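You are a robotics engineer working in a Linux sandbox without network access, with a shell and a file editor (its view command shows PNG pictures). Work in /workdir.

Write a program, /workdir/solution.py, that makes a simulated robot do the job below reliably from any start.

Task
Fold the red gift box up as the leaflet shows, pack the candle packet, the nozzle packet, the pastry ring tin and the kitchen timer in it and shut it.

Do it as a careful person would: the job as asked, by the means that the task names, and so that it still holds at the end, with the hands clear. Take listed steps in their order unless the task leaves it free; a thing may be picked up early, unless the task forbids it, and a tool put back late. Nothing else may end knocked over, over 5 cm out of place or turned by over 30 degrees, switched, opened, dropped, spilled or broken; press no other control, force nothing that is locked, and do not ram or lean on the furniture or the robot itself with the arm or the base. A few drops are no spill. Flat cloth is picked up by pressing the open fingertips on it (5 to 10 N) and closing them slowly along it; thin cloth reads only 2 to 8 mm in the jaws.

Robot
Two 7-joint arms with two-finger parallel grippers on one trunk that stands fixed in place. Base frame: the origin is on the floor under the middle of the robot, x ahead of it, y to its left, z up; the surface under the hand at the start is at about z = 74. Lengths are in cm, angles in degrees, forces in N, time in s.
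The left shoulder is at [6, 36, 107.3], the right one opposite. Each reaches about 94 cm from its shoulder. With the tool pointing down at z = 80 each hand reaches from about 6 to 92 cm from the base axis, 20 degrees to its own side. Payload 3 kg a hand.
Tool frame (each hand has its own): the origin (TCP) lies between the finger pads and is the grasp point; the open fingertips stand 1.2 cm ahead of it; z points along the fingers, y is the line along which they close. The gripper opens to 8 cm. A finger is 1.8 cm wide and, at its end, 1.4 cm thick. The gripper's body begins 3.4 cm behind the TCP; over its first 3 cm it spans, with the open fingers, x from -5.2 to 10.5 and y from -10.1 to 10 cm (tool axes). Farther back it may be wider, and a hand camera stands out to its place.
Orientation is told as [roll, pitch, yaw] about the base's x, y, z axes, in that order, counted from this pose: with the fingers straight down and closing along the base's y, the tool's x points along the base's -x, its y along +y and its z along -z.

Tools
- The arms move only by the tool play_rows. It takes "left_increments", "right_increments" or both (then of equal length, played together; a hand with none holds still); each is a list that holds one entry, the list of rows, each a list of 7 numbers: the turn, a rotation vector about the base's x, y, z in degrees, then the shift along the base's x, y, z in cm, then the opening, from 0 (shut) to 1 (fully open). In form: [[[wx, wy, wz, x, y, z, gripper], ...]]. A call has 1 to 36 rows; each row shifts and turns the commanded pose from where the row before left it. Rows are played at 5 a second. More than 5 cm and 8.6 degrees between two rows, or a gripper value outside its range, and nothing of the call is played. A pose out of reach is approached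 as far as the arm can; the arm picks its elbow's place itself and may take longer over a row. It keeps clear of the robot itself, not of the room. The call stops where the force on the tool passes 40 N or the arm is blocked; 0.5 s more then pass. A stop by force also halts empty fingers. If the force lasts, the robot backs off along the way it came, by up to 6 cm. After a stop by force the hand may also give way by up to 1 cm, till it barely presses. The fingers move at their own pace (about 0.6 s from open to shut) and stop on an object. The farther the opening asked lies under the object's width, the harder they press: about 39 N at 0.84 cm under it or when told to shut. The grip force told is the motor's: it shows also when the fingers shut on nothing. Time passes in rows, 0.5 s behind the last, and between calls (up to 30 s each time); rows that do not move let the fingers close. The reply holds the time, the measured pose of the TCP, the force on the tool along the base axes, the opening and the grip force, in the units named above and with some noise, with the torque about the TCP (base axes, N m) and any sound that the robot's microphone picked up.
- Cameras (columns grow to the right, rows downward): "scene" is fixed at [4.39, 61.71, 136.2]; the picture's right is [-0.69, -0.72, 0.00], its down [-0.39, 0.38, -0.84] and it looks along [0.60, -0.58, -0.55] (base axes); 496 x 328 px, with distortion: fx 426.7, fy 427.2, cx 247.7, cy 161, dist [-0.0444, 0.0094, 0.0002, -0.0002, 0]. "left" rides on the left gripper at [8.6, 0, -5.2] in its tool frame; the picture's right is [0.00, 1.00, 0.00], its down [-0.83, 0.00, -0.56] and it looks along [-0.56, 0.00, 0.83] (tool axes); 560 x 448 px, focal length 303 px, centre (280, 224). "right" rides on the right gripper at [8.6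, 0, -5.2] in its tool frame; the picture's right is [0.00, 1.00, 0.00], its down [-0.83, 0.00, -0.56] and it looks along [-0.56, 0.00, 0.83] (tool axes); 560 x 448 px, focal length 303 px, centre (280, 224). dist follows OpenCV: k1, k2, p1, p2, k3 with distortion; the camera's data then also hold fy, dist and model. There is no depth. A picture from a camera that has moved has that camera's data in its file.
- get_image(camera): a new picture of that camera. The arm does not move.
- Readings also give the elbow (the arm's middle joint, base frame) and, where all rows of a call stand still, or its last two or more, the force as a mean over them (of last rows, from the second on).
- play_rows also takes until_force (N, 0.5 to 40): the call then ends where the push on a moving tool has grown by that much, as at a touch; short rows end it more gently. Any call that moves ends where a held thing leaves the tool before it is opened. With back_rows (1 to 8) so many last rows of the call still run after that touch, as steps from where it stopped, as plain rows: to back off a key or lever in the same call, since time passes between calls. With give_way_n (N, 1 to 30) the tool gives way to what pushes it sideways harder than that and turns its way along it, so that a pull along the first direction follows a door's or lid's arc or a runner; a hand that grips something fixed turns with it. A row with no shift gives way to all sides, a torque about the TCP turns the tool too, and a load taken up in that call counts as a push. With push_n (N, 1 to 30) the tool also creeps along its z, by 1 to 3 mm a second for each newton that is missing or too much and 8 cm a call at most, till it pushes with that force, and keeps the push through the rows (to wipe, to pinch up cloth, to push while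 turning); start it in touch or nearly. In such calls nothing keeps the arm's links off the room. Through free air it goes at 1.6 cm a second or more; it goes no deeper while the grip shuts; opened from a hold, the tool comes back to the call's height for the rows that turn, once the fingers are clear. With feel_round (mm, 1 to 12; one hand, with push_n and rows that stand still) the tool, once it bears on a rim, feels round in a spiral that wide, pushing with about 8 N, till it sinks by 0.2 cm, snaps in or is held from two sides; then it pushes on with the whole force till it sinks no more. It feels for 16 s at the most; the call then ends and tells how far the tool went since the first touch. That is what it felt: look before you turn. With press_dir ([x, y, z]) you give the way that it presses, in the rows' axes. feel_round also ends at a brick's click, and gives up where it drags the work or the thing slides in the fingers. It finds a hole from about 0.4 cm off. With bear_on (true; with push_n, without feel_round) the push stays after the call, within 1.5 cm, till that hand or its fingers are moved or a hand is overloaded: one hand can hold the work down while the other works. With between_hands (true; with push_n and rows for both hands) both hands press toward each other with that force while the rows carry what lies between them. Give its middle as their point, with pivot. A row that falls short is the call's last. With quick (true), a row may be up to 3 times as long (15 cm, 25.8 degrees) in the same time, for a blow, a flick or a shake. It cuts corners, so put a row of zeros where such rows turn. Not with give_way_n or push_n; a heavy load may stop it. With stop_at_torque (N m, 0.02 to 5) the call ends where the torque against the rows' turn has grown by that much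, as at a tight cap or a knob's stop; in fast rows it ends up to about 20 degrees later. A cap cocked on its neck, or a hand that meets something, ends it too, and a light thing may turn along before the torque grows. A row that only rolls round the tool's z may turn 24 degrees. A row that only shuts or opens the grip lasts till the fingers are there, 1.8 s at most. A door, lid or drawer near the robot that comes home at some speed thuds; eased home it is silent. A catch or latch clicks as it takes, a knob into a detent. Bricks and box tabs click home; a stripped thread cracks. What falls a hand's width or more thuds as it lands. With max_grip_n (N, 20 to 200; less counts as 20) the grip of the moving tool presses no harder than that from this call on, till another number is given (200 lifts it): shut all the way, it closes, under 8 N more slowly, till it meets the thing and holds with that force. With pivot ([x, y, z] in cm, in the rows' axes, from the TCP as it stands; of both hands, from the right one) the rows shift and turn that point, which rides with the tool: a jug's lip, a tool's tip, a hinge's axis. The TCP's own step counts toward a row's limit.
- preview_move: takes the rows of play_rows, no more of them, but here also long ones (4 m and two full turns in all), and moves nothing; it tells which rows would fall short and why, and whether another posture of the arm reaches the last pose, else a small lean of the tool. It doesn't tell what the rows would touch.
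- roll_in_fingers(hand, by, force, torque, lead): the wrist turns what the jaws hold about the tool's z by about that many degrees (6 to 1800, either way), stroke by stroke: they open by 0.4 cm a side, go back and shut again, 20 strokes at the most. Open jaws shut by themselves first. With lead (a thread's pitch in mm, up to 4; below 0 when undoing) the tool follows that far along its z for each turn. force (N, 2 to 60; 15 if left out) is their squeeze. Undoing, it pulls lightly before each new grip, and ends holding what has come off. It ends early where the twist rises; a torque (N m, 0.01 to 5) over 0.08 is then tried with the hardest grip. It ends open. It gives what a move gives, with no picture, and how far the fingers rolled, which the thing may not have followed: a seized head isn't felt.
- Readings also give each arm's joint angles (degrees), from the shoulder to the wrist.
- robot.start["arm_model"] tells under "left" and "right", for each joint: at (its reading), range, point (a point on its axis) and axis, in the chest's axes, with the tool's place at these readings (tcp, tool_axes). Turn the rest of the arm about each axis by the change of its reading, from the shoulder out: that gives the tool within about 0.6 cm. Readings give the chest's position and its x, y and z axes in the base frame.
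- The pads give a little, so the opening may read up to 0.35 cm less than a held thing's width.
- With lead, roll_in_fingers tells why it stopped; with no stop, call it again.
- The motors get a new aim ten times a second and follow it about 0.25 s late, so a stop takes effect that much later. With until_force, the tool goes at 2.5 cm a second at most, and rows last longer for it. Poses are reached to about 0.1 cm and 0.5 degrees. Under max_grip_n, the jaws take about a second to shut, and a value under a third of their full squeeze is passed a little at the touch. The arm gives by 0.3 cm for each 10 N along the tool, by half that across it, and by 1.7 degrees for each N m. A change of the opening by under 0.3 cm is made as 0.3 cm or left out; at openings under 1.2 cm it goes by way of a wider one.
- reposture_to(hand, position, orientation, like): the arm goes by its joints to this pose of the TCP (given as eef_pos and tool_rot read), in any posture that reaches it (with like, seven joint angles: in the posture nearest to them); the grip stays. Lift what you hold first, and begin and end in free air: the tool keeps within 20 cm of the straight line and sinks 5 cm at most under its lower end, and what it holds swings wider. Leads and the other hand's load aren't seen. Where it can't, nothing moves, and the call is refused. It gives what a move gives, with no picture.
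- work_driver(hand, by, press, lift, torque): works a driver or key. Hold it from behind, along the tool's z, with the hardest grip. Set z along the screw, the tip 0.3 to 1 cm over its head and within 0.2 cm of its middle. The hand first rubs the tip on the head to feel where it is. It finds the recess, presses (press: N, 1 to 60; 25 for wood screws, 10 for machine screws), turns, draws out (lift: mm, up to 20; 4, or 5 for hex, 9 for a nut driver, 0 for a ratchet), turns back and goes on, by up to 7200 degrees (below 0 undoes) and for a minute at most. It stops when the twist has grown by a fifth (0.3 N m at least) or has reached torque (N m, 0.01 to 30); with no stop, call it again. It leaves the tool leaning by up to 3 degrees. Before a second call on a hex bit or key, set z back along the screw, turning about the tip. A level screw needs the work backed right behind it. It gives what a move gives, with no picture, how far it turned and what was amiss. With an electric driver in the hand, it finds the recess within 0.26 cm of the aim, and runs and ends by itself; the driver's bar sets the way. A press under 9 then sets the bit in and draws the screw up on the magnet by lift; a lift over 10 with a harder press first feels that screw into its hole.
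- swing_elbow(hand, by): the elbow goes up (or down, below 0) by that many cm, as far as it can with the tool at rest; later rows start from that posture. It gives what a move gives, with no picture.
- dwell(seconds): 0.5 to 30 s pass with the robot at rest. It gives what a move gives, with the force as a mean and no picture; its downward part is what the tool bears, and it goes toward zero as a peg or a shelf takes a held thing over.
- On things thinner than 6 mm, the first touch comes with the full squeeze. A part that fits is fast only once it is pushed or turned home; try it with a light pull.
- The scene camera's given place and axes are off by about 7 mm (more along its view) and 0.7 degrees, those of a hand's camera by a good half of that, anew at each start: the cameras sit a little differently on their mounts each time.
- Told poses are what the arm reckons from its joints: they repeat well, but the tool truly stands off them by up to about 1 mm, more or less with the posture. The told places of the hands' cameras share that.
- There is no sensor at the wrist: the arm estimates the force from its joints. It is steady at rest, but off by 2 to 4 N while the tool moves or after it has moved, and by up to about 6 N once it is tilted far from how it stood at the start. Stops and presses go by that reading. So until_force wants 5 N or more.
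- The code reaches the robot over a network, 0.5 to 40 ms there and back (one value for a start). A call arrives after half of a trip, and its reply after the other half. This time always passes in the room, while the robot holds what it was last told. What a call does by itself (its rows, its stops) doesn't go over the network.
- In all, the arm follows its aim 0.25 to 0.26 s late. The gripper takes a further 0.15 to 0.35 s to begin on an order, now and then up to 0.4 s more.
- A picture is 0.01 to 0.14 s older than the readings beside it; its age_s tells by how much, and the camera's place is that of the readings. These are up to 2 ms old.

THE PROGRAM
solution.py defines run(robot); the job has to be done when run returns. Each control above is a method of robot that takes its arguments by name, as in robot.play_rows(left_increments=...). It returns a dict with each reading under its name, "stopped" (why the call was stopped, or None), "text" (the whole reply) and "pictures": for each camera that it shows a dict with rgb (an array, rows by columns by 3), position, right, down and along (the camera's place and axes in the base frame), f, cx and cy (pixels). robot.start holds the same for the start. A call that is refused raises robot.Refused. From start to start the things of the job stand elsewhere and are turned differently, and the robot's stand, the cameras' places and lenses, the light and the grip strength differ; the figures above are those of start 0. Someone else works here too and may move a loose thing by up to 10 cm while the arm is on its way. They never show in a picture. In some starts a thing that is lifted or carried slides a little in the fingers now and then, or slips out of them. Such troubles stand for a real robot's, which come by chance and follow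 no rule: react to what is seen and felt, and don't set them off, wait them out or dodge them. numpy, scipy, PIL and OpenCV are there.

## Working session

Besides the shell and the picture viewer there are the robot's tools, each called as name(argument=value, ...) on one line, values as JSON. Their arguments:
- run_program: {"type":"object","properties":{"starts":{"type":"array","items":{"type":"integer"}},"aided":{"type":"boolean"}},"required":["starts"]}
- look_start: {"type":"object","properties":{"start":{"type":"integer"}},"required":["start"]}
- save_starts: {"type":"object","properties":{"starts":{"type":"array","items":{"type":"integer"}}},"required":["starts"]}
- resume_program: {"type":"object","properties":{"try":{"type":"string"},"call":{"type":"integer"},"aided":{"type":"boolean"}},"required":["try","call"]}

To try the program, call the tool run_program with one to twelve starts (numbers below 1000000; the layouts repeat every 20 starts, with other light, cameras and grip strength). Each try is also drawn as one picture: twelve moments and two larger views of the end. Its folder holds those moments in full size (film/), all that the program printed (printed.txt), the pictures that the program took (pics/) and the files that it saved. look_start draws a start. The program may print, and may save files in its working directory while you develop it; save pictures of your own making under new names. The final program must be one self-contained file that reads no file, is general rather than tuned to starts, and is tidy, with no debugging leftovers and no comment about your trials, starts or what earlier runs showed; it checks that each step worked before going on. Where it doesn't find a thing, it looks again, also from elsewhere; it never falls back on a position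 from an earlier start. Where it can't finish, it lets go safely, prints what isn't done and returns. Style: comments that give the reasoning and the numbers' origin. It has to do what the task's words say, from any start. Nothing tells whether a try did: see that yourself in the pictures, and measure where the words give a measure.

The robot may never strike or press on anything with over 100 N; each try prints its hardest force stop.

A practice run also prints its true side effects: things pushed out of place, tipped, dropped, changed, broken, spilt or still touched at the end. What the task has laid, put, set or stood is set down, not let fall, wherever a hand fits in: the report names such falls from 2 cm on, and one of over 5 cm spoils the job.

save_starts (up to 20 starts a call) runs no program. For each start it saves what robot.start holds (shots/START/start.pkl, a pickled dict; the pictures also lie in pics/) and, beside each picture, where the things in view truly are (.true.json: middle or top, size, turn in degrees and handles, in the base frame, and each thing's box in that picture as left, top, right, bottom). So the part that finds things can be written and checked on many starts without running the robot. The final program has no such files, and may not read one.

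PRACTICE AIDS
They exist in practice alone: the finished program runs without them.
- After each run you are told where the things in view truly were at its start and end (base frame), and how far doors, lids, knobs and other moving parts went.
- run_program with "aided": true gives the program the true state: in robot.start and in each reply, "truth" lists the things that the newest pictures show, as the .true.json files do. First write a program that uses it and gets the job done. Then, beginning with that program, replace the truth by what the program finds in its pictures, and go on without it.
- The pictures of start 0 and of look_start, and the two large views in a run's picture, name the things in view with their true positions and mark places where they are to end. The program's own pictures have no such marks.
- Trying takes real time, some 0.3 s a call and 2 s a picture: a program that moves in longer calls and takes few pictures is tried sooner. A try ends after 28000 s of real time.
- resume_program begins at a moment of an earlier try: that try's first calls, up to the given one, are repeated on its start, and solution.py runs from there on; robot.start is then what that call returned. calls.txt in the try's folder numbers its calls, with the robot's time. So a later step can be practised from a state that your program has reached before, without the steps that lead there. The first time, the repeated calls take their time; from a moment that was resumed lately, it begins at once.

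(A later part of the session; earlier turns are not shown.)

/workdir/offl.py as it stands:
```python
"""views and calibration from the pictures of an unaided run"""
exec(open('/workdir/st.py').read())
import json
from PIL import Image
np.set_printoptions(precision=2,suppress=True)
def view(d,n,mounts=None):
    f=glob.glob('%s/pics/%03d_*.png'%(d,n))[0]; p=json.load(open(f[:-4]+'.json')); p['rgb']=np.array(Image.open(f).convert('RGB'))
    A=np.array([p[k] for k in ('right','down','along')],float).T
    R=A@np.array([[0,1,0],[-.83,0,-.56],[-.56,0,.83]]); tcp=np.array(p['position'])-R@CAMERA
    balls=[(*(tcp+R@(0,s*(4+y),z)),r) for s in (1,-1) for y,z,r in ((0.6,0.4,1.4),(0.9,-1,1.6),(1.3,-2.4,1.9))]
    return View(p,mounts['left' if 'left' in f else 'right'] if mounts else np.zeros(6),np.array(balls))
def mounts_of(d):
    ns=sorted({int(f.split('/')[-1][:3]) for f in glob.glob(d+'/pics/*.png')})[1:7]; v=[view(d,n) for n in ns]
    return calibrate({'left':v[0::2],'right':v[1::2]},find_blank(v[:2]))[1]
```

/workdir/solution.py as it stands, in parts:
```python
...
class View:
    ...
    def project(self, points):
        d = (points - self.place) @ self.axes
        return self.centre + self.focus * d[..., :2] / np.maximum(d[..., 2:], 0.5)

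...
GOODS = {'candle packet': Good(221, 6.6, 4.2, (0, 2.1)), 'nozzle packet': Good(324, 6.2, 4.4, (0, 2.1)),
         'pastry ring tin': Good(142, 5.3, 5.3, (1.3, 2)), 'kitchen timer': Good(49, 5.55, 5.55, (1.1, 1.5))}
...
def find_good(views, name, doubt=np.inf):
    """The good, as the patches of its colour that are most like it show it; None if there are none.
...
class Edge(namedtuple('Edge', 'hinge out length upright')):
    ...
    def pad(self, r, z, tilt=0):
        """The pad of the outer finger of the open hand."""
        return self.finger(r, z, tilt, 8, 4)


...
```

run_program(starts=[101,106,90,91,92,93,94,95,96,97,98,99], aided=false)

```text
start 101: the program ran to its end; ended at 1417 s after 793 calls; force stops 0; side effects: none; picture: runs/082_start101/film.png
truly, at the start (base frame, cm): red gift box middle [47.3, -21.1, 74.1], turned -179.0 degrees; candle packet middle [69.7, 9.6, 75.4], turned -170.0 degrees; red gift box inside top [47.3, -21.3, 74.3], turned -179.0 degrees; nozzle packet middle [54.9, 14.4, 75.4], turned -165.0 degrees; pastry ring tin middle [68.1, 17.2, 75.4], turned 102.0 degrees; kitchen timer middle [56.5, 6.7, 75.4], turned 102.0 degrees; red gift box leaflet middle [76.4, -24.2, 87.3], turned -79.0 degrees; red gift box left side middle [57.4, -21.0, 74.1], turned to -0.0 degrees (shut 90.0, open 0.0); white goods tray middle [62.1, 11.8, 74.6], turned 102.0 degrees; red gift box left front ear middle [57.3, -10.3, 74.1], turned to -0.0 degrees (shut 90.0, open 0.0); red gift box left back ear middle [57.5, -31.6, 74.1], turned to 0.0 degrees (shut 90.0, open 0.0); blue t-shirt middle [71.5, 34.9, 76.8], its own corners (two of the hem, then the upper outer ends) [[65.2, 36.7, 74.2], [68.1, 28.0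, 74.2], [71.1, 25.3, 74.1], [67.1, 43.2, 74.1]], the middle of its top edge [81.5, 32.8, 74.2], 21% lying open; red gift box front wall middle [47.2, -10.5, 74.1], turned to -0.0 degrees (shut 90.0, open 0.0); red gift box wall top middle [47.2, -7.7, 74.1], turned to -0.0 degrees (shut 90.0, open 0.0); red gift box back wall middle [47.4, -31.8, 74.1], turned to -0.0 degrees (shut 90.0, open 0.0); red gift box inner wall middle [47.1, -5.0, 74.1], turned to 0.0 degrees (shut 90.0, open 0.0)
truly, at the end (base frame, cm): red gift box wall top middle [50.0, -22.3, 79.1], turned to 86.2 degrees (shut 90.0, open 0.0); red gift box front wall middle [50.1, -21.9, 76.6], turned to 89.4 degrees (shut 90.0, open 0.0); red gift box inner wall middle [49.9, -22.6, 76.7], turned to 93.0 degrees (shut 90.0, open 0.0); red gift box lid flap middle [49.8, -23.1, 76.5], turned to 85.4 degrees (shut 90.0, open 0.0); red gift box lid middle [47.8, -30.5, 78.8], turned to 94.3 degrees (shut 90.0, open 0.0); red gift box left back ear middle [50.7, -38.7, 76.6], turned to 89.5 degrees (shut 90.0, open 0.0); red gift box left lid wing middle [54.7, -32.1, 76.9], turned to 92.2 degrees (shut 90.0, open 0.0); red gift box left side middle [55.4, -31.8, 76.6], turned to 89.6 degrees (shut 90.0, open 0.0); red gift box right side middle [40.6, -27.9, 76.6], turned to 90.1 degrees (shut 90.0, open 0.0); red gift box back wall middle [45.8, -37.8, 76.6], turned to 87.6 degrees (shut 90.0, open 0.0); red gift box leaflet middle [76.4, -24.2, 87.3], turned -79.0 degrees; white goods tray middle [62.0, 11.5, 74.6], turned 102.0 degrees
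truly, parts that move: red gift box left side turns from 90 (shut) to 0 (open) degrees: -0 at the start, -0 to 147.2 on the way, 89.6 at the end; red gift box left front ear turns from 90 (shut) to 0 (open) degrees: -0 at the start, -9.1 to 135.6 on the way, 89.6 at the end; red gift box left back ear turns from 90 (shut) to 0 (open) degrees: 0 at the start, -25.3 to 142.7 on the way, 89.5 at the end; red gift box front wall turns from 90 (shut) to 0 (open) degrees: -0 at the start, -0 to 90.7 on the way, 89.4 at the end; red gift box wall top turns from 90 (shut) to 0 (open) degrees: -0 at the start, -0 to 98.2 on the way, 86.2 at the end; red gift box back wall turns from 90 (shut) to 0 (open) degrees: -0 at the start, -0.1 to 90.5 on the way, 87.6 at the end; red gift box inner wall turns from 90 (shut) to 0 (open) degrees: 0 at the start, -1.4 to 108.7 on the way, 93 at the end; red gift box right back ear turns from 90 (shut) to 0 (open) degrees: 0 at the start, -27.8 to 147.2 on the way, 89.4 at the end
The box is folded, packed and shut.

start 106: the program ran to its end; ended at 1227 s after 690 calls; force stops 0; side effects: none; picture: runs/082_start106/film.png
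truly, at the start (base frame, cm): red gift box middle [57.9, -25.4, 74.1], turned 156.0 degrees; candle packet middle [77.2, 4.0, 75.4], turned 170.0 degrees; red gift box inside top [57.8, -25.6, 74.3], turned 156.0 degrees; nozzle packet middle [64.9, 13.5, 75.4], turned 175.0 degrees; pastry ring tin middle [78.3, 11.8, 75.4], turned 82.0 degrees; kitchen timer middle [63.9, 5.8, 75.4], turned 82.0 degrees; red gift box right side middle [48.7, -21.3, 74.1], turned to -0.0 degrees (shut 90.0, open 0.0); red gift box right back ear middle [44.4, -31.0, 74.1], turned to 0.0 degrees (shut 90.0, open 0.0); red gift box back wall middle [53.5, -35.1, 74.1], turned to -0.0 degrees (shut 90.0, open 0.0); red gift box right front ear middle [53.1, -11.5, 74.1], turned to -0.0 degrees (shut 90.0, open 0.0); red gift box front wall middle [62.2, -15.7, 74.1], turned to -0.0 degrees (shut 90.0, open 0.0); red gift box wall top middle [63.4, -13.2, 74.1], turned to -0.0 degrees (shut 90.0, open 0.0); red gift box right lid wing middle [41.0, -40.9, 74.1], turned to 0.0 degrees (shut 90.0, open 0.0); red gift box left side middle [67.1, -29.6, 74.1], turned to -0.0 degrees (shut 90.0, open 0.0); red gift box inner wall middle [64.5, -10.7, 74.1], turned to -0.0 degrees (shut 90.0, open 0.0); red gift box lid middle [49.4, -44.4, 74.1], turned to -0.0 degrees (shut 90.0, open 0.0)
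truly, at the end (base frame, cm): red gift box middle [57.2, -29.7, 74.1], turned -179.0 degrees; red gift box wall top middle [57.1, -21.8, 79.1], turned to 85.5 degrees (shut 90.0, open 0.0); red gift box front wall middle [57.1, -21.5, 76.6], turned to 89.4 degrees (shut 90.0, open 0.0); red gift box inner wall middle [57.1, -22.2, 76.7], turned to 93.6 degrees (shut 90.0, open 0.0); red gift box lid flap middle [57.1, -22.6, 76.7], turned to 85.8 degrees (shut 90.0, open 0.0); red gift box lid middle [57.2, -30.4, 78.9], turned to 93.9 degrees (shut 90.0, open 0.0); red gift box right back ear middle [52.3, -37.6, 76.6], turned to 89.4 degrees (shut 90.0, open 0.0); red gift box right lid wing middle [50.0, -30.2, 77.0], turned to 91.2 degrees (shut 90.0, open 0.0); red gift box right side middle [49.5, -29.7, 76.6], turned to 89.8 degrees (shut 90.0, open 0.0); red gift box left lid wing middle [64.3, -30.0, 77.0], turned to 91.7 degrees (shut 90.0, open 0.0); red gift box left side middle [64.8, -29.6, 76.6], turned to 89.5 degrees (shut 90.0, open 0.0); red gift box back wall middle [57.3, -37.9, 76.6], turned to 87.5 degrees (shut 90.0, open 0.0); white goods tray middle [71.0, 8.2, 74.6], turned 84.0 degrees; red gift box leaflet middle [94.6, -31.7, 87.3], turned -102.0 degrees
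truly, parts that move: red gift box right side turns from 90 (shut) to 0 (open) degrees: -0 at the start, -0 to 146.7 on the way, 89.8 at the end; red gift box right back ear turns from 90 (shut) to 0 (open) degrees: 0 at the start, -24.1 to 146.3 on the way, 89.4 at the end; red gift box back wall turns from 90 (shut) to 0 (open) degrees: -0 at the start, -0.2 to 90.5 on the way, 87.5 at the end; red gift box right front ear turns from 90 (shut) to 0 (open) degrees: -0 at the start, -8.7 to 135.6 on the way, 89.6 at the end; red gift box front wall turns from 90 (shut) to 0 (open) degrees: -0 at the start, -0 to 90.9 on the way, 89.4 at the end; red gift box wall top turns from 90 (shut) to 0 (open) degrees: -0 at the start, -0.1 to 97.3 on the way, 85.5 at the end; red gift box right lid wing turns from 90 (shut) to 0 (open) degrees: 0 at the start, 0 to 157.2 on the way, 91.2 at the end; red gift box left side turns from 90 (shut) to 0 (open) degrees: -0 at the start, -0 to 148.6 on the way, 89.5 at the end
The box is folded, packed and shut.

start 90: the program ran to its end; ended at 1303 s after 744 calls; force stops 0; side effects: none; picture: runs/082_start90/film.png
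truly, at the start (base frame, cm): red gift box middle [58.5, -26.3, 74.1], turned -170.0 degrees; candle packet middle [52.3, 11.2, 75.4], turned 10.0 degrees; red gift box inside top [58.5, -26.4, 74.3], turned -170.0 degrees; nozzle packet middle [67.2, 6.5, 75.4], turned 15.0 degrees; pastry ring tin middle [54.0, 3.6, 75.4], turned -78.0 degrees; kitchen timer middle [65.5, 14.1, 75.4], turned -78.0 degrees; red gift box right side middle [48.5, -28.0, 74.1], turned to -0.0 degrees (shut 90.0, open 0.0); red gift box right back ear middle [50.4, -38.4, 74.1], turned to 0.0 degrees (shut 90.0, open 0.0); red gift box right front ear middle [46.7, -17.4, 74.1], turned to -0.0 degrees (shut 90.0, open 0.0); red gift box back wall middle [60.3, -36.7, 74.1], turned to -0.0 degrees (shut 90.0, open 0.0); red gift box front wall middle [56.7, -15.8, 74.1], turned to -0.0 degrees (shut 90.0, open 0.0); red gift box wall top middle [56.2, -13.1, 74.1], turned to -0.0 degrees (shut 90.0, open 0.0); red gift box inner wall middle [55.7, -10.3, 74.1], turned to 0.0 degrees (shut 90.0, open 0.0); red gift box left side middle [68.5, -24.5, 74.1], turned to -0.0 degrees (shut 90.0, open 0.0); white goods tray middle [60.0, 9.0, 74.6], turned -78.0 degrees; red gift box right lid wing middle [53.2, -48.6, 74.1], turned to 0.0 degrees (shut 90.0, open 0.0)
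truly, at the end (base frame, cm): red gift box wall top middle [60.1, -22.4, 79.1], turned to 85.0 degrees (shut 90.0, open 0.0); red gift box front wall middle [60.2, -22.1, 76.6], turned to 89.4 degrees (shut 90.0, open 0.0); red gift box inner wall middle [60.0, -22.7, 76.7], turned to 94.2 degrees (shut 90.0, open 0.0); red gift box lid flap middle [59.9, -23.2, 76.6], turned to 85.4 degrees (shut 90.0, open 0.0); red gift box lid middle [57.9, -30.7, 78.8], turned to 94.3 degrees (shut 90.0, open 0.0); red gift box right back ear middle [51.4, -36.3, 76.6], turned to 89.4 degrees (shut 90.0, open 0.0); red gift box right lid wing middle [51.1, -28.6, 76.9], turned to 91.5 degrees (shut 90.0, open 0.0); red gift box right side middle [50.7, -28.0, 76.6], turned to 89.8 degrees (shut 90.0, open 0.0); red gift box left lid wing middle [65.0, -32.2, 76.9], turned to 89.2 degrees (shut 90.0, open 0.0); red gift box back wall middle [56.0, -38.0, 76.6], turned to 87.5 degrees (shut 90.0, open 0.0); red gift box left side middle [65.5, -31.9, 76.6], turned to 89.5 degrees (shut 90.0, open 0.0); red gift box leaflet middle [89.9, -14.3, 87.3], turned -99.0 degrees; white goods tray middle [60.0, 9.0, 74.6], turned -78.0 degrees
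truly, parts that move: red gift box right side turns from 90 (shut) to 0 (open) degrees: -0 at the start, -0 to 148.5 on the way, 89.8 at the end; red gift box right back ear turns from 90 (shut) to 0 (open) degrees: 0 at the start, -28.2 to 145 on the way, 89.4 at the end; red gift box right front ear turns from 90 (shut) to 0 (open) degrees: -0 at the start, -27.8 to 137.7 on the way, 89.6 at the end; red gift box back wall turns from 90 (shut) to 0 (open) degrees: -0 at the start, -0.1 to 90.5 on the way, 87.5 at the end; red gift box front wall turns from 90 (shut) to 0 (open) degrees: -0 at the start, -0 to 90.7 on the way, 89.4 at the end; red gift box wall top turns from 90 (shut) to 0 (open) degrees: -0 at the start, -0.1 to 97.4 on the way, 85 at the end; red gift box inner wall turns from 90 (shut) to 0 (open) degrees: 0 at the start, -1.5 to 108.7 on the way, 94.2 at the end; red gift box left side turns from 90 (shut) to 0 (open) degrees: -0 at the start, -0 to 148.7 on the way, 89.5 at the end
packing the kitchen timer: stopped in row 8 (left hand): the held thing left the tool; the commanded pose is now the measured one
The box is folded, packed and shut.

start 91: the program ran to its end; ended at 1321 s after 743 calls; force stops 0; side effects: none; picture: runs/082_start91/film.png
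truly, at the start (base frame, cm): red gift box middle [55.1, -35.5, 74.1], turned -169.0 degrees; candle packet middle [45.0, -3.0, 75.4], turned 68.0 degrees; red gift box inside top [55.2, -35.7, 74.3], turned -169.0 degrees; nozzle packet middle [56.9, 7.0, 75.4], turned 73.0 degrees; pastry ring tin middle [52.3, -5.7, 75.4], turned -20.0 degrees; kitchen timer middle [49.6, 9.7, 75.4], turned -20.0 degrees; white goods tray middle [50.9, 2.2, 74.6], turned -20.0 degrees; red gift box back wall middle [57.1, -45.9, 74.1], turned to -0.0 degrees (shut 90.0, open 0.0); red gift box left side middle [65.1, -33.6, 74.1], turned to -0.0 degrees (shut 90.0, open 0.0); red gift box left back ear middle [67.0, -44.0, 74.1], turned to 0.0 degrees (shut 90.0, open 0.0); red gift box right side middle [45.2, -37.3, 74.1], turned to -0.0 degrees (shut 90.0, open 0.0); red gift box right back ear middle [47.1, -47.7, 74.1], turned to 0.0 degrees (shut 90.0, open 0.0); red gift box front wall middle [53.2, -25.0, 74.1], turned to -0.0 degrees (shut 90.0, open 0.0); red gift box left front ear middle [63.1, -23.1, 74.1], turned to -0.0 degrees (shut 90.0, open 0.0); red gift box wall top middle [52.7, -22.3, 74.1], turned to -0.0 degrees (shut 90.0, open 0.0); red gift box lid middle [58.9, -55.9, 74.1], turned to 0.0 degrees (shut 90.0, open 0.0)
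truly, at the end (base frame, cm): red gift box wall top middle [58.2, -26.2, 79.1], turned to 85.6 degrees (shut 90.0, open 0.0); red gift box front wall middle [58.3, -25.9, 76.6], turned to 89.4 degrees (shut 90.0, open 0.0); red gift box inner wall middle [58.1, -26.6, 76.7], turned to 93.5 degrees (shut 90.0, open 0.0); red gift box lid flap middle [58.0, -27.0, 76.7], turned to 85.8 degrees (shut 90.0, open 0.0); red gift box lid middle [56.0, -34.5, 78.9], turned to 93.9 degrees (shut 90.0, open 0.0); red gift box right back ear middle [49.4, -40.1, 76.6], turned to 89.4 degrees (shut 90.0, open 0.0); red gift box right lid wing middle [49.2, -32.3, 77.0], turned to 91.8 degrees (shut 90.0, open 0.0); red gift box leaflet middle [82.3, -19.5, 87.3], turned -84.0 degrees; red gift box right side middle [48.8, -31.8, 76.6], turned to 90.1 degrees (shut 90.0, open 0.0); red gift box back wall middle [54.0, -41.8, 76.6], turned to 87.5 degrees (shut 90.0, open 0.0); red gift box left side middle [63.6, -35.8, 76.6], turned to 89.5 degrees (shut 90.0, open 0.0); white goods tray middle [51.1, 2.0, 74.6], turned -20.0 degrees
truly, parts that move: red gift box back wall turns from 90 (shut) to 0 (open) degrees: -0 at the start, -0 to 90.5 on the way, 87.5 at the end; red gift box left side turns from 90 (shut) to 0 (open) degrees: -0 at the start, -0 to 148.7 on the way, 89.5 at the end; red gift box left back ear turns from 90 (shut) to 0 (open) degrees: 0 at the start, -28.8 to 145.2 on the way, 89.4 at the end; red gift box right side turns from 90 (shut) to 0 (open) degrees: -0 at the start, -0 to 149.3 on the way, 90.1 at the end; red gift box right back ear turns from 90 (shut) to 0 (open) degrees: 0 at the start, -31.1 to 145.4 on the way, 89.4 at the end; red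 gift box front wall turns from 90 (shut) to 0 (open) degrees: -0 at the start, -0 to 90.7 on the way, 89.4 at the end; red gift box left front ear turns from 90 (shut) to 0 (open) degrees: -0 at the start, -28.3 to 137.1 on the way, 89.6 at the end; red gift box wall top turns from 90 (shut) to 0 (open) degrees: -0 at the start, -0.2 to 97.2 on the way, 85.6 at the end
The box is folded, packed and shut.

start 92: the program ran to its end; ended at 1395 s after 762 calls; force stops 0; side effects: none; picture: runs/082_start92/film.png
truly, at the start (base frame, cm): red gift box middle [58.6, -24.3, 74.1], turned 144.0 degrees; candle packet middle [63.6, 2.7, 75.4], turned 159.0 degrees; red gift box inside top [58.5, -24.5, 74.3], turned 144.0 degrees; nozzle packet middle [53.4, 14.4, 75.4], turned 164.0 degrees; pastry ring tin middle [66.1, 10.1, 75.4], turned 71.0 degrees; kitchen timer middle [50.8, 7.1, 75.4], turned 71.0 degrees; white goods tray middle [58.2, 8.6, 74.6], turned 71.0 degrees; red gift box right back ear middle [44.2, -26.9, 74.1], turned to 0.0 degrees (shut 90.0, open 0.0); red gift box right side middle [50.5, -18.3, 74.1], turned to -0.0 degrees (shut 90.0, open 0.0); red gift box back wall middle [52.3, -32.9, 74.1], turned to -0.0 degrees (shut 90.0, open 0.0); red gift box right lid wing middle [38.8, -35.9, 74.1], turned to 0.0 degrees (shut 90.0, open 0.0); red gift box right front ear middle [56.9, -9.7, 74.1], turned to -0.0 degrees (shut 90.0, open 0.0); red gift box lid middle [46.4, -41.0, 74.1], turned to -0.0 degrees (shut 90.0, open 0.0); blue t-shirt middle [81.5, 34.9, 76.8], its own corners (two of the hem, then the upper outer ends) [[75.2, 36.7, 74.2], [78.1, 28.0, 74.2], [81.1, 25.3, 74.1], [77.1, 43.1, 74.1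]], the middle of its top edge [91.5, 32.8, 74.2], 20% lying open; red gift box inner wall middle [68.2, -11.3, 74.1], turned to 0.0 degrees (shut 90.0, open 0.0); red gift box wall top middle [66.6, -13.5, 74.1], turned to -0.0 degrees (shut 90.0, open 0.0)
truly, at the end (base frame, cm): red gift box wall top middle [57.2, -22.4, 79.1], turned to 85.3 degrees (shut 90.0, open 0.0); red gift box front wall middle [57.3, -22.0, 76.6], turned to 89.4 degrees (shut 90.0, open 0.0); red gift box inner wall middle [57.1, -22.7, 76.7], turned to 93.8 degrees (shut 90.0, open 0.0); red gift box lid middle [54.9, -30.6, 78.7], turned to 94.7 degrees (shut 90.0, open 0.0); red gift box left back ear middle [57.8, -38.8, 76.6], turned to 89.5 degrees (shut 90.0, open 0.0); red gift box left lid wing middle [61.9, -32.3, 76.8], turned to 90.6 degrees (shut 90.0, open 0.0); red gift box left side middle [62.5, -32.0, 76.6], turned to 89.6 degrees (shut 90.0, open 0.0); red gift box right lid wing middle [48.0, -28.5, 76.8], turned to 90.4 degrees (shut 90.0, open 0.0); red gift box right side middle [47.7, -27.9, 76.6], turned to 90.0 degrees (shut 90.0, open 0.0); red gift box back wall middle [52.9, -37.9, 76.6], turned to 87.6 degrees (shut 90.0, open 0.0); red gift box leaflet middle [88.8, -19.9, 87.3], turned -90.0 degrees; white goods tray middle [58.2, 8.6, 74.6], turned 71.0 degrees
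truly, parts that move: red gift box right back ear turns from 90 (shut) to 0 (open) degrees: 0 at the start, -24.2 to 147.3 on the way, 89.4 at the end; red gift box right side turns from 90 (shut) to 0 (open) degrees: -0 at the start, -0 to 146.7 on the way, 90 at the end; red gift box back wall turns from 90 (shut) to 0 (open) degrees: -0 at the start, -0.1 to 90.5 on the way, 87.6 at the end; red gift box right lid wing turns from 90 (shut) to 0 (open) degrees: 0 at the start, -0.6 to 155.6 on the way, 90.4 at the end; red gift box right front ear turns from 90 (shut) to 0 (open) degrees: -0 at the start, -8.7 to 136.5 on the way, 89.6 at the end; red gift box lid turns from 90 (shut) to 0 (open) degrees: -0 at the start, -2.7 to 94.7 on the way, 94.7 at the end; red gift box inner wall turns from 90 (shut) to 0 (open) degrees: 0 at the start, -1.4 to 106.4 on the way, 93.8 at the end; red gift box wall top turns from 90 (shut) to 0 (open) degrees: -0 at the start, -0.1 to 97.3 on the way, 85.3 at the end
The box is folded, packed and shut.

start 93: the program ran to its end; ended at 1293 s after 730 calls; force stops 0; side effects: none; picture: runs/082_start93/film.png
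truly, at the start (base frame, cm): red gift box middle [57.9, -27.3, 74.1], turned -149.0 degrees; candle packet middle [58.3, 8.1, 75.4], turned -21.0 degrees; red gift box inside top [58.0, -27.4, 74.3], turned -149.0 degrees; nozzle packet middle [68.5, -3.7, 75.4], turned -16.0 degrees; pastry ring tin middle [55.7, 0.7, 75.4], turned -109.0 degrees; kitchen timer middle [71.0, 3.7, 75.4], turned -109.0 degrees; white goods tray middle [63.6, 2.2, 74.6], turned -109.0 degrees; red gift box right side middle [49.3, -32.5, 74.1], turned to -0.0 degrees (shut 90.0, open 0.0); red gift box front wall middle [52.4, -18.2, 74.1], turned to -0.0 degrees (shut 90.0, open 0.0); red gift box right front ear middle [43.7, -23.3, 74.1], turned to -0.0 degrees (shut 90.0, open 0.0); red gift box wall top middle [51.0, -15.8, 74.1], turned to -0.0 degrees (shut 90.0, open 0.0); blue t-shirt middle [86.5, 29.9, 76.8], its own corners (two of the hem, then the upper outer ends) [[80.2, 31.7, 74.2], [83.1, 23.0, 74.2], [86.1, 20.3, 74.1], [82.1, 38.1, 74.1]], the middle of its top edge [96.5, 27.8, 74.2], 20% lying open; red gift box inner wall middle [49.5, -13.5, 74.1], turned to 0.0 degrees (shut 90.0, open 0.0); red gift box left side middle [66.6, -22.1, 74.1], turned to -0.0 degrees (shut 90.0, open 0.0); red gift box back wall middle [63.4, -36.4, 74.1], turned to -0.0 degrees (shut 90.0, open 0.0); red gift box right back ear middle [54.7, -41.6, 74.1], turned to 0.0 degrees (shut 90.0, open 0.0)
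truly, at the end (base frame, cm): red gift box wall top middle [57.1, -25.9, 79.1], turned to 84.4 degrees (shut 90.0, open 0.0); red gift box front wall middle [57.1, -25.6, 76.6], turned to 89.4 degrees (shut 90.0, open 0.0); red gift box inner wall middle [57.1, -26.3, 76.7], turned to 94.7 degrees (shut 90.0, open 0.0); red gift box lid flap middle [57.1, -26.8, 76.6], turned to 85.7 degrees (shut 90.0, open 0.0); red gift box lid middle [57.1, -34.5, 78.8], turned to 94.0 degrees (shut 90.0, open 0.0); red gift box right back ear middle [52.2, -41.6, 76.6], turned to 89.4 degrees (shut 90.0, open 0.0); red gift box right lid wing middle [50.0, -34.2, 76.9], turned to 92.7 degrees (shut 90.0, open 0.0); red gift box right side middle [49.5, -33.8, 76.6], turned to 90.1 degrees (shut 90.0, open 0.0); red gift box left lid wing middle [64.3, -34.2, 76.9], turned to 90.9 degrees (shut 90.0, open 0.0); red gift box left side middle [64.8, -33.7, 76.6], turned to 89.5 degrees (shut 90.0, open 0.0); red gift box back wall middle [57.1, -42.0, 76.6], turned to 87.5 degrees (shut 90.0, open 0.0); white goods tray middle [63.6, 2.2, 74.6], turned -109.0 degrees; red gift box leaflet middle [92.2, -36.3, 87.3], turned -88.0 degrees
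truly, parts that move: red gift box right side turns from 90 (shut) to 0 (open) degrees: -0 at the start, -0 to 149.3 on the way, 90.1 at the end; red gift box front wall turns from 90 (shut) to 0 (open) degrees: -0 at the start, -0 to 90.8 on the way, 89.4 at the end; red gift box right front ear turns from 90 (shut) to 0 (open) degrees: -0 at the start, -30.9 to 140.6 on the way, 89.6 at the end; red gift box wall top turns from 90 (shut) to 0 (open) degrees: -0 at the start, -0.1 to 97.5 on the way, 84.4 at the end; red gift box inner wall turns from 90 (shut) to 0 (open) degrees: 0 at the start, -1.4 to 108.6 on the way, 94.7 at the end; red gift box left side turns from 90 (shut) to 0 (open) degrees: -0 at the start, -0 to 148.9 on the way, 89.5 at the end; red gift box back wall turns from 90 (shut) to 0 (open) degrees: -0 at the start, -0.1 to 90.5 on the way, 87.5 at the end; red gift box right back ear turns from 90 (shut) to 0 (open) degrees: 0 at the start, -31.4 to 147 on the way, 89.4 at the end
The box is folded, packed and shut.

start 94: the program ran to its end; ended at 1281 s after 717 calls; force stops 0; side effects: none; picture: runs/082_start94/film.png
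truly, at the start (base frame, cm): red gift box middle [49.8, -23.8, 74.1], turned -158.0 degrees; candle packet middle [56.8, 3.4, 75.4], turned 169.0 degrees; red gift box inside top [49.8, -24.0, 74.3], turned -158.0 degrees; nozzle packet middle [44.7, 13.3, 75.4], turned 174.0 degrees; pastry ring tin middle [58.0, 11.1, 75.4], turned 81.0 degrees; kitchen timer middle [43.4, 5.6, 75.4], turned 81.0 degrees; red gift box back wall middle [53.8, -33.7, 74.1], turned to -0.0 degrees (shut 90.0, open 0.0); red gift box left back ear middle [63.1, -29.8, 74.1], turned to 0.0 degrees (shut 90.0, open 0.0); red gift box right back ear middle [44.4, -37.4, 74.1], turned to 0.0 degrees (shut 90.0, open 0.0); red gift box left side middle [59.1, -20.0, 74.1], turned to -0.0 degrees (shut 90.0, open 0.0); red gift box right side middle [40.4, -27.6, 74.1], turned to -0.0 degrees (shut 90.0, open 0.0); red gift box lid middle [57.6, -43.0, 74.1], turned to 0.0 degrees (shut 90.0, open 0.0); red gift box front wall middle [45.8, -14.0, 74.1], turned to -0.0 degrees (shut 90.0, open 0.0); red gift box left lid wing middle [66.1, -39.9, 74.1], turned to 0.0 degrees (shut 90.0, open 0.0); red gift box right lid wing middle [49.3, -46.7, 74.1], turned to 0.0 degrees (shut 90.0, open 0.0); blue t-shirt middle [76.5, 34.9, 76.8], its own corners (two of the hem, then the upper outer ends) [[70.2, 36.7, 74.2], [73.1, 28.0, 74.2], [76.1, 25.3, 74.1], [72.1, 43.2, 74.1]], the middle of its top edge [86.5, 32.8, 74.2], 20% lying open
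truly, at the end (base frame, cm): red gift box middle [53.0, -29.9, 74.1], turned 165.0 degrees; red gift box wall top middle [55.0, -22.3, 79.1], turned to 87.2 degrees (shut 90.0, open 0.0); red gift box front wall middle [55.1, -22.0, 76.6], turned to 89.4 degrees (shut 90.0, open 0.0); red gift box inner wall middle [54.9, -22.6, 76.7], turned to 91.9 degrees (shut 90.0, open 0.0); red gift box lid flap middle [54.8, -23.1, 76.7], turned to 85.9 degrees (shut 90.0, open 0.0); red gift box lid middle [52.8, -30.5, 78.9], turned to 93.8 degrees (shut 90.0, open 0.0); red gift box left back ear middle [55.7, -38.7, 76.6], turned to 89.4 degrees (shut 90.0, open 0.0); red gift box left lid wing middle [59.8, -32.2, 77.0], turned to 90.4 degrees (shut 90.0, open 0.0); red gift box left side middle [60.4, -31.9, 76.6], turned to 89.7 degrees (shut 90.0, open 0.0); red gift box right lid wing middle [46.0, -28.4, 77.0], turned to 91.7 degrees (shut 90.0, open 0.0); red gift box right side middle [45.6, -27.8, 76.6], turned to 90.0 degrees (shut 90.0, open 0.0); red gift box back wall middle [50.8, -37.8, 76.6], turned to 87.5 degrees (shut 90.0, open 0.0); red gift box leaflet middle [81.0, -18.8, 87.3], turned -79.0 degrees; white goods tray middle [50.5, 8.3, 74.6], turned 81.0 degrees
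truly, parts that move: red gift box back wall turns from 90 (shut) to 0 (open) degrees: -0 at the start, -0.1 to 90.5 on the way, 87.5 at the end; red gift box left back ear turns from 90 (shut) to 0 (open) degrees: 0 at the start, -41.6 to 146.4 on the way, 89.4 at the end; red gift box right back ear turns from 90 (shut) to 0 (open) degrees: 0 at the start, -23.8 to 142.6 on the way, 89.4 at the end; red gift box left side turns from 90 (shut) to 0 (open) degrees: -0 at the start, -0 to 152.2 on the way, 89.7 at the end; red gift box right side turns from 90 (shut) to 0 (open) degrees: -0 at the start, -0 to 146.6 on the way, 90 at the end; red gift box lid turns from 90 (shut) to 0 (open) degrees: 0 at the start, -4.4 to 93.8 on the way, 93.8 at the end; red gift box front wall turns from 90 (shut) to 0 (open) degrees: -0 at the start, -0 to 91 on the way, 89.4 at the end; red gift box left lid wing turns from 90 (shut) to 0 (open) degrees: 0 at the start, -0.1 to 155.6 on the way, 90.4 at the end
The box is folded, packed and shut.

start 95: the program ran to its end; ended at 1440 s after 787 calls; force stops 2, the hardest at 44 N; side effects: none; picture: runs/082_start95/film.png
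truly, at the start (base frame, cm): red gift box middle [52.4, -11.1, 74.1], turned -179.0 degrees; candle packet middle [58.5, 37.6, 75.4], turned -113.0 degrees; red gift box inside top [52.4, -11.2, 74.3], turned -179.0 degrees; nozzle packet middle [46.5, 27.7, 75.4], turned -108.0 degrees; pastry ring tin middle [51.2, 40.3, 75.4], turned 159.0 degrees; kitchen timer middle [53.8, 24.9, 75.4], turned 159.0 degrees; red gift box leaflet middle [77.7, -1.0, 87.3], turned -89.0 degrees; white goods tray middle [52.5, 32.4, 74.6], turned 159.0 degrees; red gift box left front ear middle [62.3, -0.1, 74.1], turned to -0.0 degrees (shut 90.0, open 0.0); red gift box left side middle [62.6, -10.8, 74.1], turned to -0.0 degrees (shut 90.0, open 0.0); red gift box front wall middle [52.2, -0.4, 74.1], turned to -0.0 degrees (shut 90.0, open 0.0); red gift box wall top middle [52.1, 2.4, 74.1], turned to -0.0 degrees (shut 90.0, open 0.0); red gift box inner wall middle [52.1, 5.1, 74.1], turned to 0.0 degrees (shut 90.0, open 0.0); red gift box left back ear middle [62.8, -21.4, 74.1], turned to 0.0 degrees (shut 90.0, open 0.0); red gift box back wall middle [52.7, -21.7, 74.1], turned to -0.0 degrees (shut 90.0, open 0.0); red gift box right front ear middle [42.1, -0.5, 74.1], turned to -0.0 degrees (shut 90.0, open 0.0)
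truly, at the end (base frame, cm): red gift box wall top middle [50.5, -9.1, 79.1], turned to 85.0 degrees (shut 90.0, open 0.0); red gift box front wall middle [50.5, -8.7, 76.6], turned to 89.4 degrees (shut 90.0, open 0.0); red gift box lid flap middle [50.5, -9.9, 76.9], turned to 86.5 degrees (shut 90.0, open 0.0); red gift box inner wall middle [50.5, -9.5, 76.7], turned to 94.1 degrees (shut 90.0, open 0.0); red gift box lid middle [50.3, -17.6, 79.0], turned to 93.2 degrees (shut 90.0, open 0.0); red gift box left back ear middle [55.1, -24.9, 76.6], turned to 89.4 degrees (shut 90.0, open 0.0); red gift box left lid wing middle [57.4, -17.5, 77.1], turned to 92.4 degrees (shut 90.0, open 0.0); red gift box left side middle [58.0, -17.1, 76.6], turned to 89.3 degrees (shut 90.0, open 0.0); red gift box back wall middle [50.1, -25.2, 76.6], turned to 87.5 degrees (shut 90.0, open 0.0); red gift box right side middle [42.7, -16.8, 76.6], turned to 90.1 degrees (shut 90.0, open 0.0); red gift box leaflet middle [77.7, -1.0, 87.3], turned -89.0 degrees; white goods tray middle [53.0, 32.4, 74.6], turned 161.0 degrees
truly, parts that move: red gift box left front ear turns from 90 (shut) to 0 (open) degrees: -0 at the start, -10.7 to 135.4 on the way, 89.6 at the end; red gift box left side turns from 90 (shut) to 0 (open) degrees: -0 at the start, -0 to 148.4 on the way, 89.3 at the end; red gift box front wall turns from 90 (shut) to 0 (open) degrees: -0 at the start, -0 to 91.5 on the way, 89.4 at the end; red gift box wall top turns from 90 (shut) to 0 (open) degrees: -0 at the start, -0 to 97.1 on the way, 85 at the end; red gift box inner wall turns from 90 (shut) to 0 (open) degrees: 0 at the start, -1.5 to 107.6 on the way, 94.1 at the end; red gift box left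 back ear turns from 90 (shut) to 0 (open) degrees: 0 at the start, -27.9 to 141.6 on the way, 89.4 at the end; red gift box back wall turns from 90 (shut) to 0 (open) degrees: -0 at the start, -0.1 to 90.5 on the way, 87.5 at the end; red gift box right front ear turns from 90 (shut) to 0 (open) degrees: -0 at the start, -10.2 to 135.9 on the way, 89.6 at the end
The box is folded, packed and shut.

start 96: the program ran to its end; ended at 1213 s after 680 calls; force stops 0; side effects: none; picture: runs/082_start96/film.png
truly, at the start (base frame, cm): red gift box middle [61.2, -16.7, 74.1], turned -179.0 degrees; candle packet middle [72.6, 13.1, 75.4], turned -178.0 degrees; red gift box inside top [61.2, -16.9, 74.3], turned -179.0 degrees; nozzle packet middle [58.6, 20.0, 75.4], turned -173.0 degrees; pastry ring tin middle [72.1, 20.9, 75.4], turned 94.0 degrees; kitchen timer middle [59.1, 12.2, 75.4], turned 94.0 degrees; red gift box right side middle [51.1, -16.9, 74.1], turned to -0.0 degrees (shut 90.0, open 0.0); red gift box right back ear middle [51.3, -27.4, 74.1], turned to 0.0 degrees (shut 90.0, open 0.0); red gift box back wall middle [61.3, -27.3, 74.1], turned to -0.0 degrees (shut 90.0, open 0.0); red gift box right front ear middle [50.9, -6.1, 74.1], turned to -0.0 degrees (shut 90.0, open 0.0); white goods tray middle [65.4, 16.4, 74.6], turned 94.0 degrees; red gift box right lid wing middle [52.4, -37.9, 74.1], turned to 0.0 degrees (shut 90.0, open 0.0); red gift box front wall middle [61.0, -6.1, 74.1], turned to -0.0 degrees (shut 90.0, open 0.0); red gift box lid middle [61.5, -37.4, 74.1], turned to 0.0 degrees (shut 90.0, open 0.0); red gift box wall top middle [60.9, -3.3, 74.1], turned to -0.0 degrees (shut 90.0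, open 0.0); red gift box left side middle [71.3, -16.5, 74.1], turned to -0.0 degrees (shut 90.0, open 0.0)
truly, at the end (base frame, cm): red gift box wall top middle [62.3, -14.2, 79.1], turned to 85.8 degrees (shut 90.0, open 0.0); red gift box front wall middle [62.3, -13.9, 76.6], turned to 89.4 degrees (shut 90.0, open 0.0); red gift box inner wall middle [62.1, -14.6, 76.7], turned to 93.3 degrees (shut 90.0, open 0.0); red gift box lid flap middle [62.0, -15.0, 76.7], turned to 86.0 degrees (shut 90.0, open 0.0); red gift box lid middle [60.0, -22.5, 78.9], turned to 93.7 degrees (shut 90.0, open 0.0); red gift box right back ear middle [53.4, -28.1, 76.6], turned to 89.4 degrees (shut 90.0, open 0.0); red gift box right lid wing middle [53.2, -20.3, 77.0], turned to 91.4 degrees (shut 90.0, open 0.0); red gift box right side middle [52.8, -19.8, 76.6], turned to 90.0 degrees (shut 90.0, open 0.0); red gift box left lid wing middle [67.0, -24.1, 77.0], turned to 90.5 degrees (shut 90.0, open 0.0); red gift box left side middle [67.6, -23.8, 76.6], turned to 89.4 degrees (shut 90.0, open 0.0); red gift box back wall middle [58.0, -29.8, 76.6], turned to 87.5 degrees (shut 90.0, open 0.0); white goods tray middle [65.5, 16.0, 74.6], turned 93.0 degrees; red gift box leaflet middle [90.4, -26.7, 87.3], turned -86.0 degrees
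truly, parts that move: red gift box right side turns from 90 (shut) to 0 (open) degrees: -0 at the start, -0 to 146.9 on the way, 90 at the end; red gift box right back ear turns from 90 (shut) to 0 (open) degrees: 0 at the start, -24.6 to 149.1 on the way, 89.4 at the end; red gift box back wall turns from 90 (shut) to 0 (open) degrees: -0 at the start, -0.3 to 90.5 on the way, 87.5 at the end; red gift box right front ear turns from 90 (shut) to 0 (open) degrees: -0 at the start, -9 to 136.7 on the way, 89.6 at the end; red gift box right lid wing turns from 90 (shut) to 0 (open) degrees: 0 at the start, 0 to 157.4 on the way, 91.4 at the end; red gift box front wall turns from 90 (shut) to 0 (open) degrees: -0 at the start, -0 to 90.7 on the way, 89.4 at the end; red gift box lid turns from 90 (shut) to 0 (open) degrees: 0 at the start, -2.7 to 93.7 on the way, 93.7 at the end; red gift box wall top turns from 90 (shut) to 0 (open) degrees: -0 at the start, -0.1 to 97.4 on the way, 85.8 at the end
The box is folded, packed and shut.

start 97: the program ran to its end; ended at 1337 s after 765 calls; force stops 0; side effects: none; picture: runs/082_start97/film.png
truly, at the start (base frame, cm): red gift box middle [52.0, -30.2, 74.1], turned 166.0 degrees; candle packet middle [50.9, 6.9, 75.4], turned -2.0 degrees; red gift box inside top [52.0, -30.4, 74.3], turned 166.0 degrees; nozzle packet middle [64.4, -0.9, 75.4], turned 3.0 degrees; pastry ring tin middle [50.9, -0.9, 75.4], turned -90.0 degrees; kitchen timer middle [64.4, 6.9, 75.4], turned -90.0 degrees; red gift box left back ear middle [59.1, -43.0, 74.1], turned to 0.0 degrees (shut 90.0, open 0.0); red gift box left side middle [61.8, -32.7, 74.1], turned to -0.0 degrees (shut 90.0, open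 0.0); red gift box back wall middle [49.4, -40.5, 74.1], turned to -0.0 degrees (shut 90.0, open 0.0); red gift box left lid wing middle [55.6, -52.9, 74.1], turned to 0.0 degrees (shut 90.0, open 0.0); red gift box lid middle [46.8, -50.3, 74.1], turned to -0.0 degrees (shut 90.0, open 0.0); red gift box leaflet middle [82.5, -35.9, 87.3], turned -89.0 degrees; red gift box left front ear middle [64.5, -22.3, 74.1], turned to -0.0 degrees (shut 90.0, open 0.0); red gift box right back ear middle [39.6, -37.9, 74.1], turned to 0.0 degrees (shut 90.0, open 0.0); red gift box right side middle [42.2, -27.7, 74.1], turned to -0.0 degrees (shut 90.0, open 0.0); red gift box front wall middle [54.7, -19.9, 74.1], turned to -0.0 degrees (shut 90.0, open 0.0)
truly, at the end (base frame, cm): red gift box middle [55.0, -33.9, 74.1], turned 165.0 degrees; red gift box wall top middle [57.0, -26.3, 79.1], turned to 83.7 degrees (shut 90.0, open 0.0); red gift box front wall middle [57.1, -26.0, 76.6], turned to 89.4 degrees (shut 90.0, open 0.0); red gift box inner wall middle [56.9, -26.7, 76.7], turned to 95.4 degrees (shut 90.0, open 0.0); red gift box lid flap middle [56.8, -27.1, 76.7], turned to 85.8 degrees (shut 90.0, open 0.0); red gift box lid middle [54.8, -34.5, 78.9], turned to 93.9 degrees (shut 90.0, open 0.0); red gift box left back ear middle [57.6, -42.7, 76.6], turned to 89.5 degrees (shut 90.0, open 0.0); red gift box left lid wing middle [61.7, -36.2, 77.0], turned to 93.3 degrees (shut 90.0, open 0.0); red gift box leaflet middle [82.5, -35.9, 87.3], turned -89.0 degrees; red gift box left side middle [62.4, -35.9, 76.6], turned to 89.5 degrees (shut 90.0, open 0.0); red gift box right side middle [47.6, -31.8, 76.6], turned to 90.2 degrees (shut 90.0, open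 0.0); red gift box back wall middle [52.8, -41.8, 76.6], turned to 87.5 degrees (shut 90.0, open 0.0); white goods tray middle [57.9, 3.3, 74.6], turned -90.0 degrees
truly, parts that move: red gift box left back ear turns from 90 (shut) to 0 (open) degrees: 0 at the start, -29 to 144.3 on the way, 89.5 at the end; red gift box left side turns from 90 (shut) to 0 (open) degrees: -0 at the start, -0 to 148.7 on the way, 89.5 at the end; red gift box back wall turns from 90 (shut) to 0 (open) degrees: -0 at the start, -0.1 to 90.5 on the way, 87.5 at the end; red gift box left lid wing turns from 90 (shut) to 0 (open) degrees: 0 at the start, 0 to 161 on the way, 93.3 at the end; red gift box lid turns from 90 (shut) to 0 (open) degrees: -0 at the start, -3 to 93.9 on the way, 93.9 at the end; red gift box left front ear turns from 90 (shut) to 0 (open) degrees: -0 at the start, -28.5 to 134.1 on the way, 89.6 at the end; red gift box right back ear turns from 90 (shut) to 0 (open) degrees: 0 at the start, -28.8 to 149.9 on the way, 89.4 at the end; red gift box right side turns from 90 (shut) to 0 (open) degrees: -0 at the start, -0 to 148.6 on the way, 90.2 at the end
The box is folded, packed and shut.

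start 98: the program ran to its end; ended at 1259 s after 705 calls; force stops 0; side effects: none; picture: runs/082_start98/film.png
truly, at the start (base frame, cm): red gift box middle [43.2, -17.0, 74.1], turned 180.0 degrees; candle packet middle [42.2, 15.9, 75.4], turned 1.0 degrees; red gift box inside top [43.2, -17.1, 74.3], turned 180.0 degrees; nozzle packet middle [56.1, 8.9, 75.4], turned 6.0 degrees; pastry ring tin middle [42.6, 8.1, 75.4], turned -87.0 degrees; kitchen timer middle [55.6, 16.7, 75.4], turned -87.0 degrees; red gift box left side middle [53.3, -17.0, 74.1], turned to -0.0 degrees (shut 90.0, open 0.0); red gift box back wall middle [43.1, -27.6, 74.1], turned to -0.0 degrees (shut 90.0, open 0.0); red gift box left back ear middle [53.2, -27.6, 74.1], turned to 0.0 degrees (shut 90.0, open 0.0); red gift box front wall middle [43.3, -6.3, 74.1], turned to -0.0 degrees (shut 90.0, open 0.0); red gift box right side middle [33.1, -16.9, 74.1], turned to -0.0 degrees (shut 90.0, open 0.0); red gift box left front ear middle [53.4, -6.3, 74.1], turned to -0.0 degrees (shut 90.0, open 0.0); red gift box right back ear middle [33.0, -27.5, 74.1], turned to 0.0 degrees (shut 90.0, open 0.0); white goods tray middle [49.4, 12.5, 74.6], turned -87.0 degrees; red gift box wall top middle [43.3, -3.5, 74.1], turned to -0.0 degrees (shut 90.0, open 0.0); red gift box lid middle [43.0, -37.7, 74.1], turned to 0.0 degrees (shut 90.0, open 0.0)
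truly, at the end (base frame, cm): red gift box wall top middle [52.9, -18.1, 79.1], turned to 85.2 degrees (shut 90.0, open 0.0); red gift box front wall middle [53.0, -17.8, 76.6], turned to 89.4 degrees (shut 90.0, open 0.0); red gift box inner wall middle [52.8, -18.4, 76.7], turned to 93.9 degrees (shut 90.0, open 0.0); red gift box lid flap middle [52.7, -18.9, 76.8], turned to 86.2 degrees (shut 90.0, open 0.0); red gift box lid middle [50.7, -26.4, 78.9], turned to 93.5 degrees (shut 90.0, open 0.0); red gift box left back ear middle [53.7, -34.5, 76.6], turned to 89.5 degrees (shut 90.0, open 0.0); red gift box left lid wing middle [57.7, -27.9, 77.0], turned to 92.9 degrees (shut 90.0, open 0.0); red gift box leaflet middle [77.0, -9.8, 87.3], turned -95.0 degrees; red gift box left side middle [58.3, -27.6, 76.6], turned to 89.4 degrees (shut 90.0, open 0.0); red gift box right lid wing middle [43.9, -24.2, 77.0], turned to 91.8 degrees (shut 90.0, open 0.0); red gift box right side middle [43.5, -23.7, 76.6], turned to 89.7 degrees (shut 90.0, open 0.0); red gift box back wall middle [48.8, -33.7, 76.6], turned to 87.5 degrees (shut 90.0, open 0.0); white goods tray middle [49.4, 12.5, 74.6], turned -87.0 degrees
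truly, parts that move: red gift box left side turns from 90 (shut) to 0 (open) degrees: -0 at the start, -0 to 147.4 on the way, 89.4 at the end; red gift box back wall turns from 90 (shut) to 0 (open) degrees: -0 at the start, -0.1 to 90.5 on the way, 87.5 at the end; red gift box left back ear turns from 90 (shut) to 0 (open) degrees: 0 at the start, -25.8 to 142.5 on the way, 89.5 at the end; red gift box front wall turns from 90 (shut) to 0 (open) degrees: -0 at the start, -0 to 91 on the way, 89.4 at the end; red gift box right side turns from 90 (shut) to 0 (open) degrees: -0 at the start, -0 to 148.5 on the way, 89.7 at the end; red gift box left front ear turns from 90 (shut) to 0 (open) degrees: -0 at the start, -9.2 to 137.6 on the way, 89.6 at the end; red gift box right back ear turns from 90 (shut) to 0 (open) degrees: 0 at the start, -28.1 to 148.3 on the way, 89.4 at the end; red gift box wall top turns from 90 (shut) to 0 (open) degrees: -0 at the start, -0 to 97.6 on the way, 85.2 at the end
The box is folded, packed and shut.

start 99: the program ran to its end; ended at 1253 s after 701 calls; force stops 0; side effects: none; picture: runs/082_start99/film.png
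truly, at the start (base frame, cm): red gift box middle [53.6, -20.8, 74.1], turned -160.0 degrees; candle packet middle [48.5, 9.7, 75.4], turned 93.0 degrees; red gift box inside top [53.6, -21.0, 74.3], turned -160.0 degrees; nozzle packet middle [55.2, 23.8, 75.4], turned 98.0 degrees; pastry ring tin middle [56.2, 10.3, 75.4], turned 5.0 degrees; kitchen timer middle [47.4, 23.1, 75.4], turned 5.0 degrees; white goods tray middle [51.7, 17.0, 74.6], turned 5.0 degrees; red gift box right side middle [44.1, -24.3, 74.1], turned to -0.0 degrees (shut 90.0, open 0.0); red gift box back wall middle [57.2, -30.8, 74.1], turned to -0.0 degrees (shut 90.0, open 0.0); red gift box front wall middle [50.0, -10.8, 74.1], turned to -0.0 degrees (shut 90.0, open 0.0); red gift box left side middle [63.1, -17.4, 74.1], turned to -0.0 degrees (shut 90.0, open 0.0); red gift box right back ear middle [47.7, -34.2, 74.1], turned to 0.0 degrees (shut 90.0, open 0.0); red gift box wall top middle [49.0, -8.2, 74.1], turned to -0.0 degrees (shut 90.0, open 0.0); red gift box right front ear middle [40.4, -14.2, 74.1], turned to -0.0 degrees (shut 90.0, open 0.0); red gift box left back ear middle [66.7, -27.3, 74.1], turned to 0.0 degrees (shut 90.0, open 0.0); red gift box left front ear middle [59.4, -7.3, 74.1], turned to -0.0 degrees (shut 90.0, open 0.0)
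truly, at the end (base frame, cm): red gift box wall top middle [60.0, -15.2, 79.1], turned to 85.2 degrees (shut 90.0, open 0.0); red gift box front wall middle [60.2, -14.9, 76.6], turned to 89.4 degrees (shut 90.0, open 0.0); red gift box inner wall middle [59.8, -15.6, 76.7], turned to 93.9 degrees (shut 90.0, open 0.0); red gift box lid flap middle [59.6, -15.9, 76.6], turned to 85.8 degrees (shut 90.0, open 0.0); red gift box lid middle [55.7, -22.6, 78.8], turned to 94.0 degrees (shut 90.0, open 0.0); red gift box right back ear middle [47.9, -26.4, 76.6], turned to 89.4 degrees (shut 90.0, open 0.0); red gift box right lid wing middle [49.8, -18.9, 77.0], turned to 94.2 degrees (shut 90.0, open 0.0); red gift box right side middle [49.5, -18.2, 76.6], turned to 90.0 degrees (shut 90.0, open 0.0); red gift box left side middle [62.7, -25.9, 76.6], turned to 89.5 degrees (shut 90.0, open 0.0); red gift box back wall middle [52.0, -29.2, 76.6], turned to 87.5 degrees (shut 90.0, open 0.0); red gift box leaflet middle [84.8, -21.6, 87.3], turned -85.0 degrees; white goods tray middle [51.7, 17.0, 74.6], turned 5.0 degrees
truly, parts that move: red gift box right side turns from 90 (shut) to 0 (open) degrees: -0 at the start, -0 to 147.6 on the way, 90 at the end; red gift box back wall turns from 90 (shut) to 0 (open) degrees: -0 at the start, -0 to 90.5 on the way, 87.5 at the end; red gift box front wall turns from 90 (shut) to 0 (open) degrees: -0 at the start, -0 to 90.6 on the way, 89.4 at the end; red gift box left side turns from 90 (shut) to 0 (open) degrees: -0 at the start, -0 to 148.4 on the way, 89.5 at the end; red gift box right back ear turns from 90 (shut) to 0 (open) degrees: 0 at the start, -26.6 to 149.1 on the way, 89.4 at the end; red gift box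 wall top turns from 90 (shut) to 0 (open) degrees: -0 at the start, -0 to 97.6 on the way, 85.2 at the end; red gift box right front ear turns from 90 (shut) to 0 (open) degrees: -0 at the start, -9.8 to 141 on the way, 89.6 at the end; red gift box left back ear turns from 90 (shut) to 0 (open) degrees: 0 at the start, -27.9 to 143.8 on the way, 89.5 at the end
The box is folded, packed and shut.
```

```bash
cd /workdir; md5sum solution.py final_v2.py runs/082_start90/solution.py; cat > /tmp/c.py <<'E'
exec(open('/workdir/offl.py').read())
tiles=[]
for s in (101,106,*range(90,100)):
    d='runs/082_start%d'%s
    for n in sorted((int(f.split('/')[-1][:3]) for f in glob.glob(d+'/pics/*_left.png')),reverse=True):
        v=view(d,n)
        if v.told[2,2]>-.98: continue
        G=[find_good([v],k) for k in GOODS]
        if all(G): break
    c=v.project(np.mean([g.p for g in G],0)).astype(int)
    im=np.pad(v.rgb,((130,130),(130,130),(0,0)))[c[1]:c[1]+260,c[0]:c[0]+260].clip(0,255).astype(np.uint8)
    im=cv2.resize(im,(170,170),interpolation=cv2.INTER_AREA); cv2.putText(im,str(s),(3,16),0,.55,(255,255,0),2); tiles.append(im)
cv2.imwrite('v/m.png',np.vstack([np.hstack(tiles[:6]),np.hstack(tiles[6:])])[...,::-1])
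E
python /tmp/c.py; ls runs/082_start95/film | tr '\n' ' '; grep -iE "stop|force" runs/082_start95/calls.txt | head -5; cat runs/082_start95/printed.txt
```

```text
352ae102e5cea3a520fc67af396b885b  solution.py
352ae102e5cea3a520fc67af396b885b  final_v2.py
352ae102e5cea3a520fc67af396b885b  runs/082_start90/solution.py
00_0s.png 01_47s.png 02_84s.png 03_145s.png 04_230s.png 05_326s.png 06_515s.png 07_679s.png 08_838s.png 09_1033s.png 10_1209s.png 11_1440s.png The box is folded, packed and shut.
```

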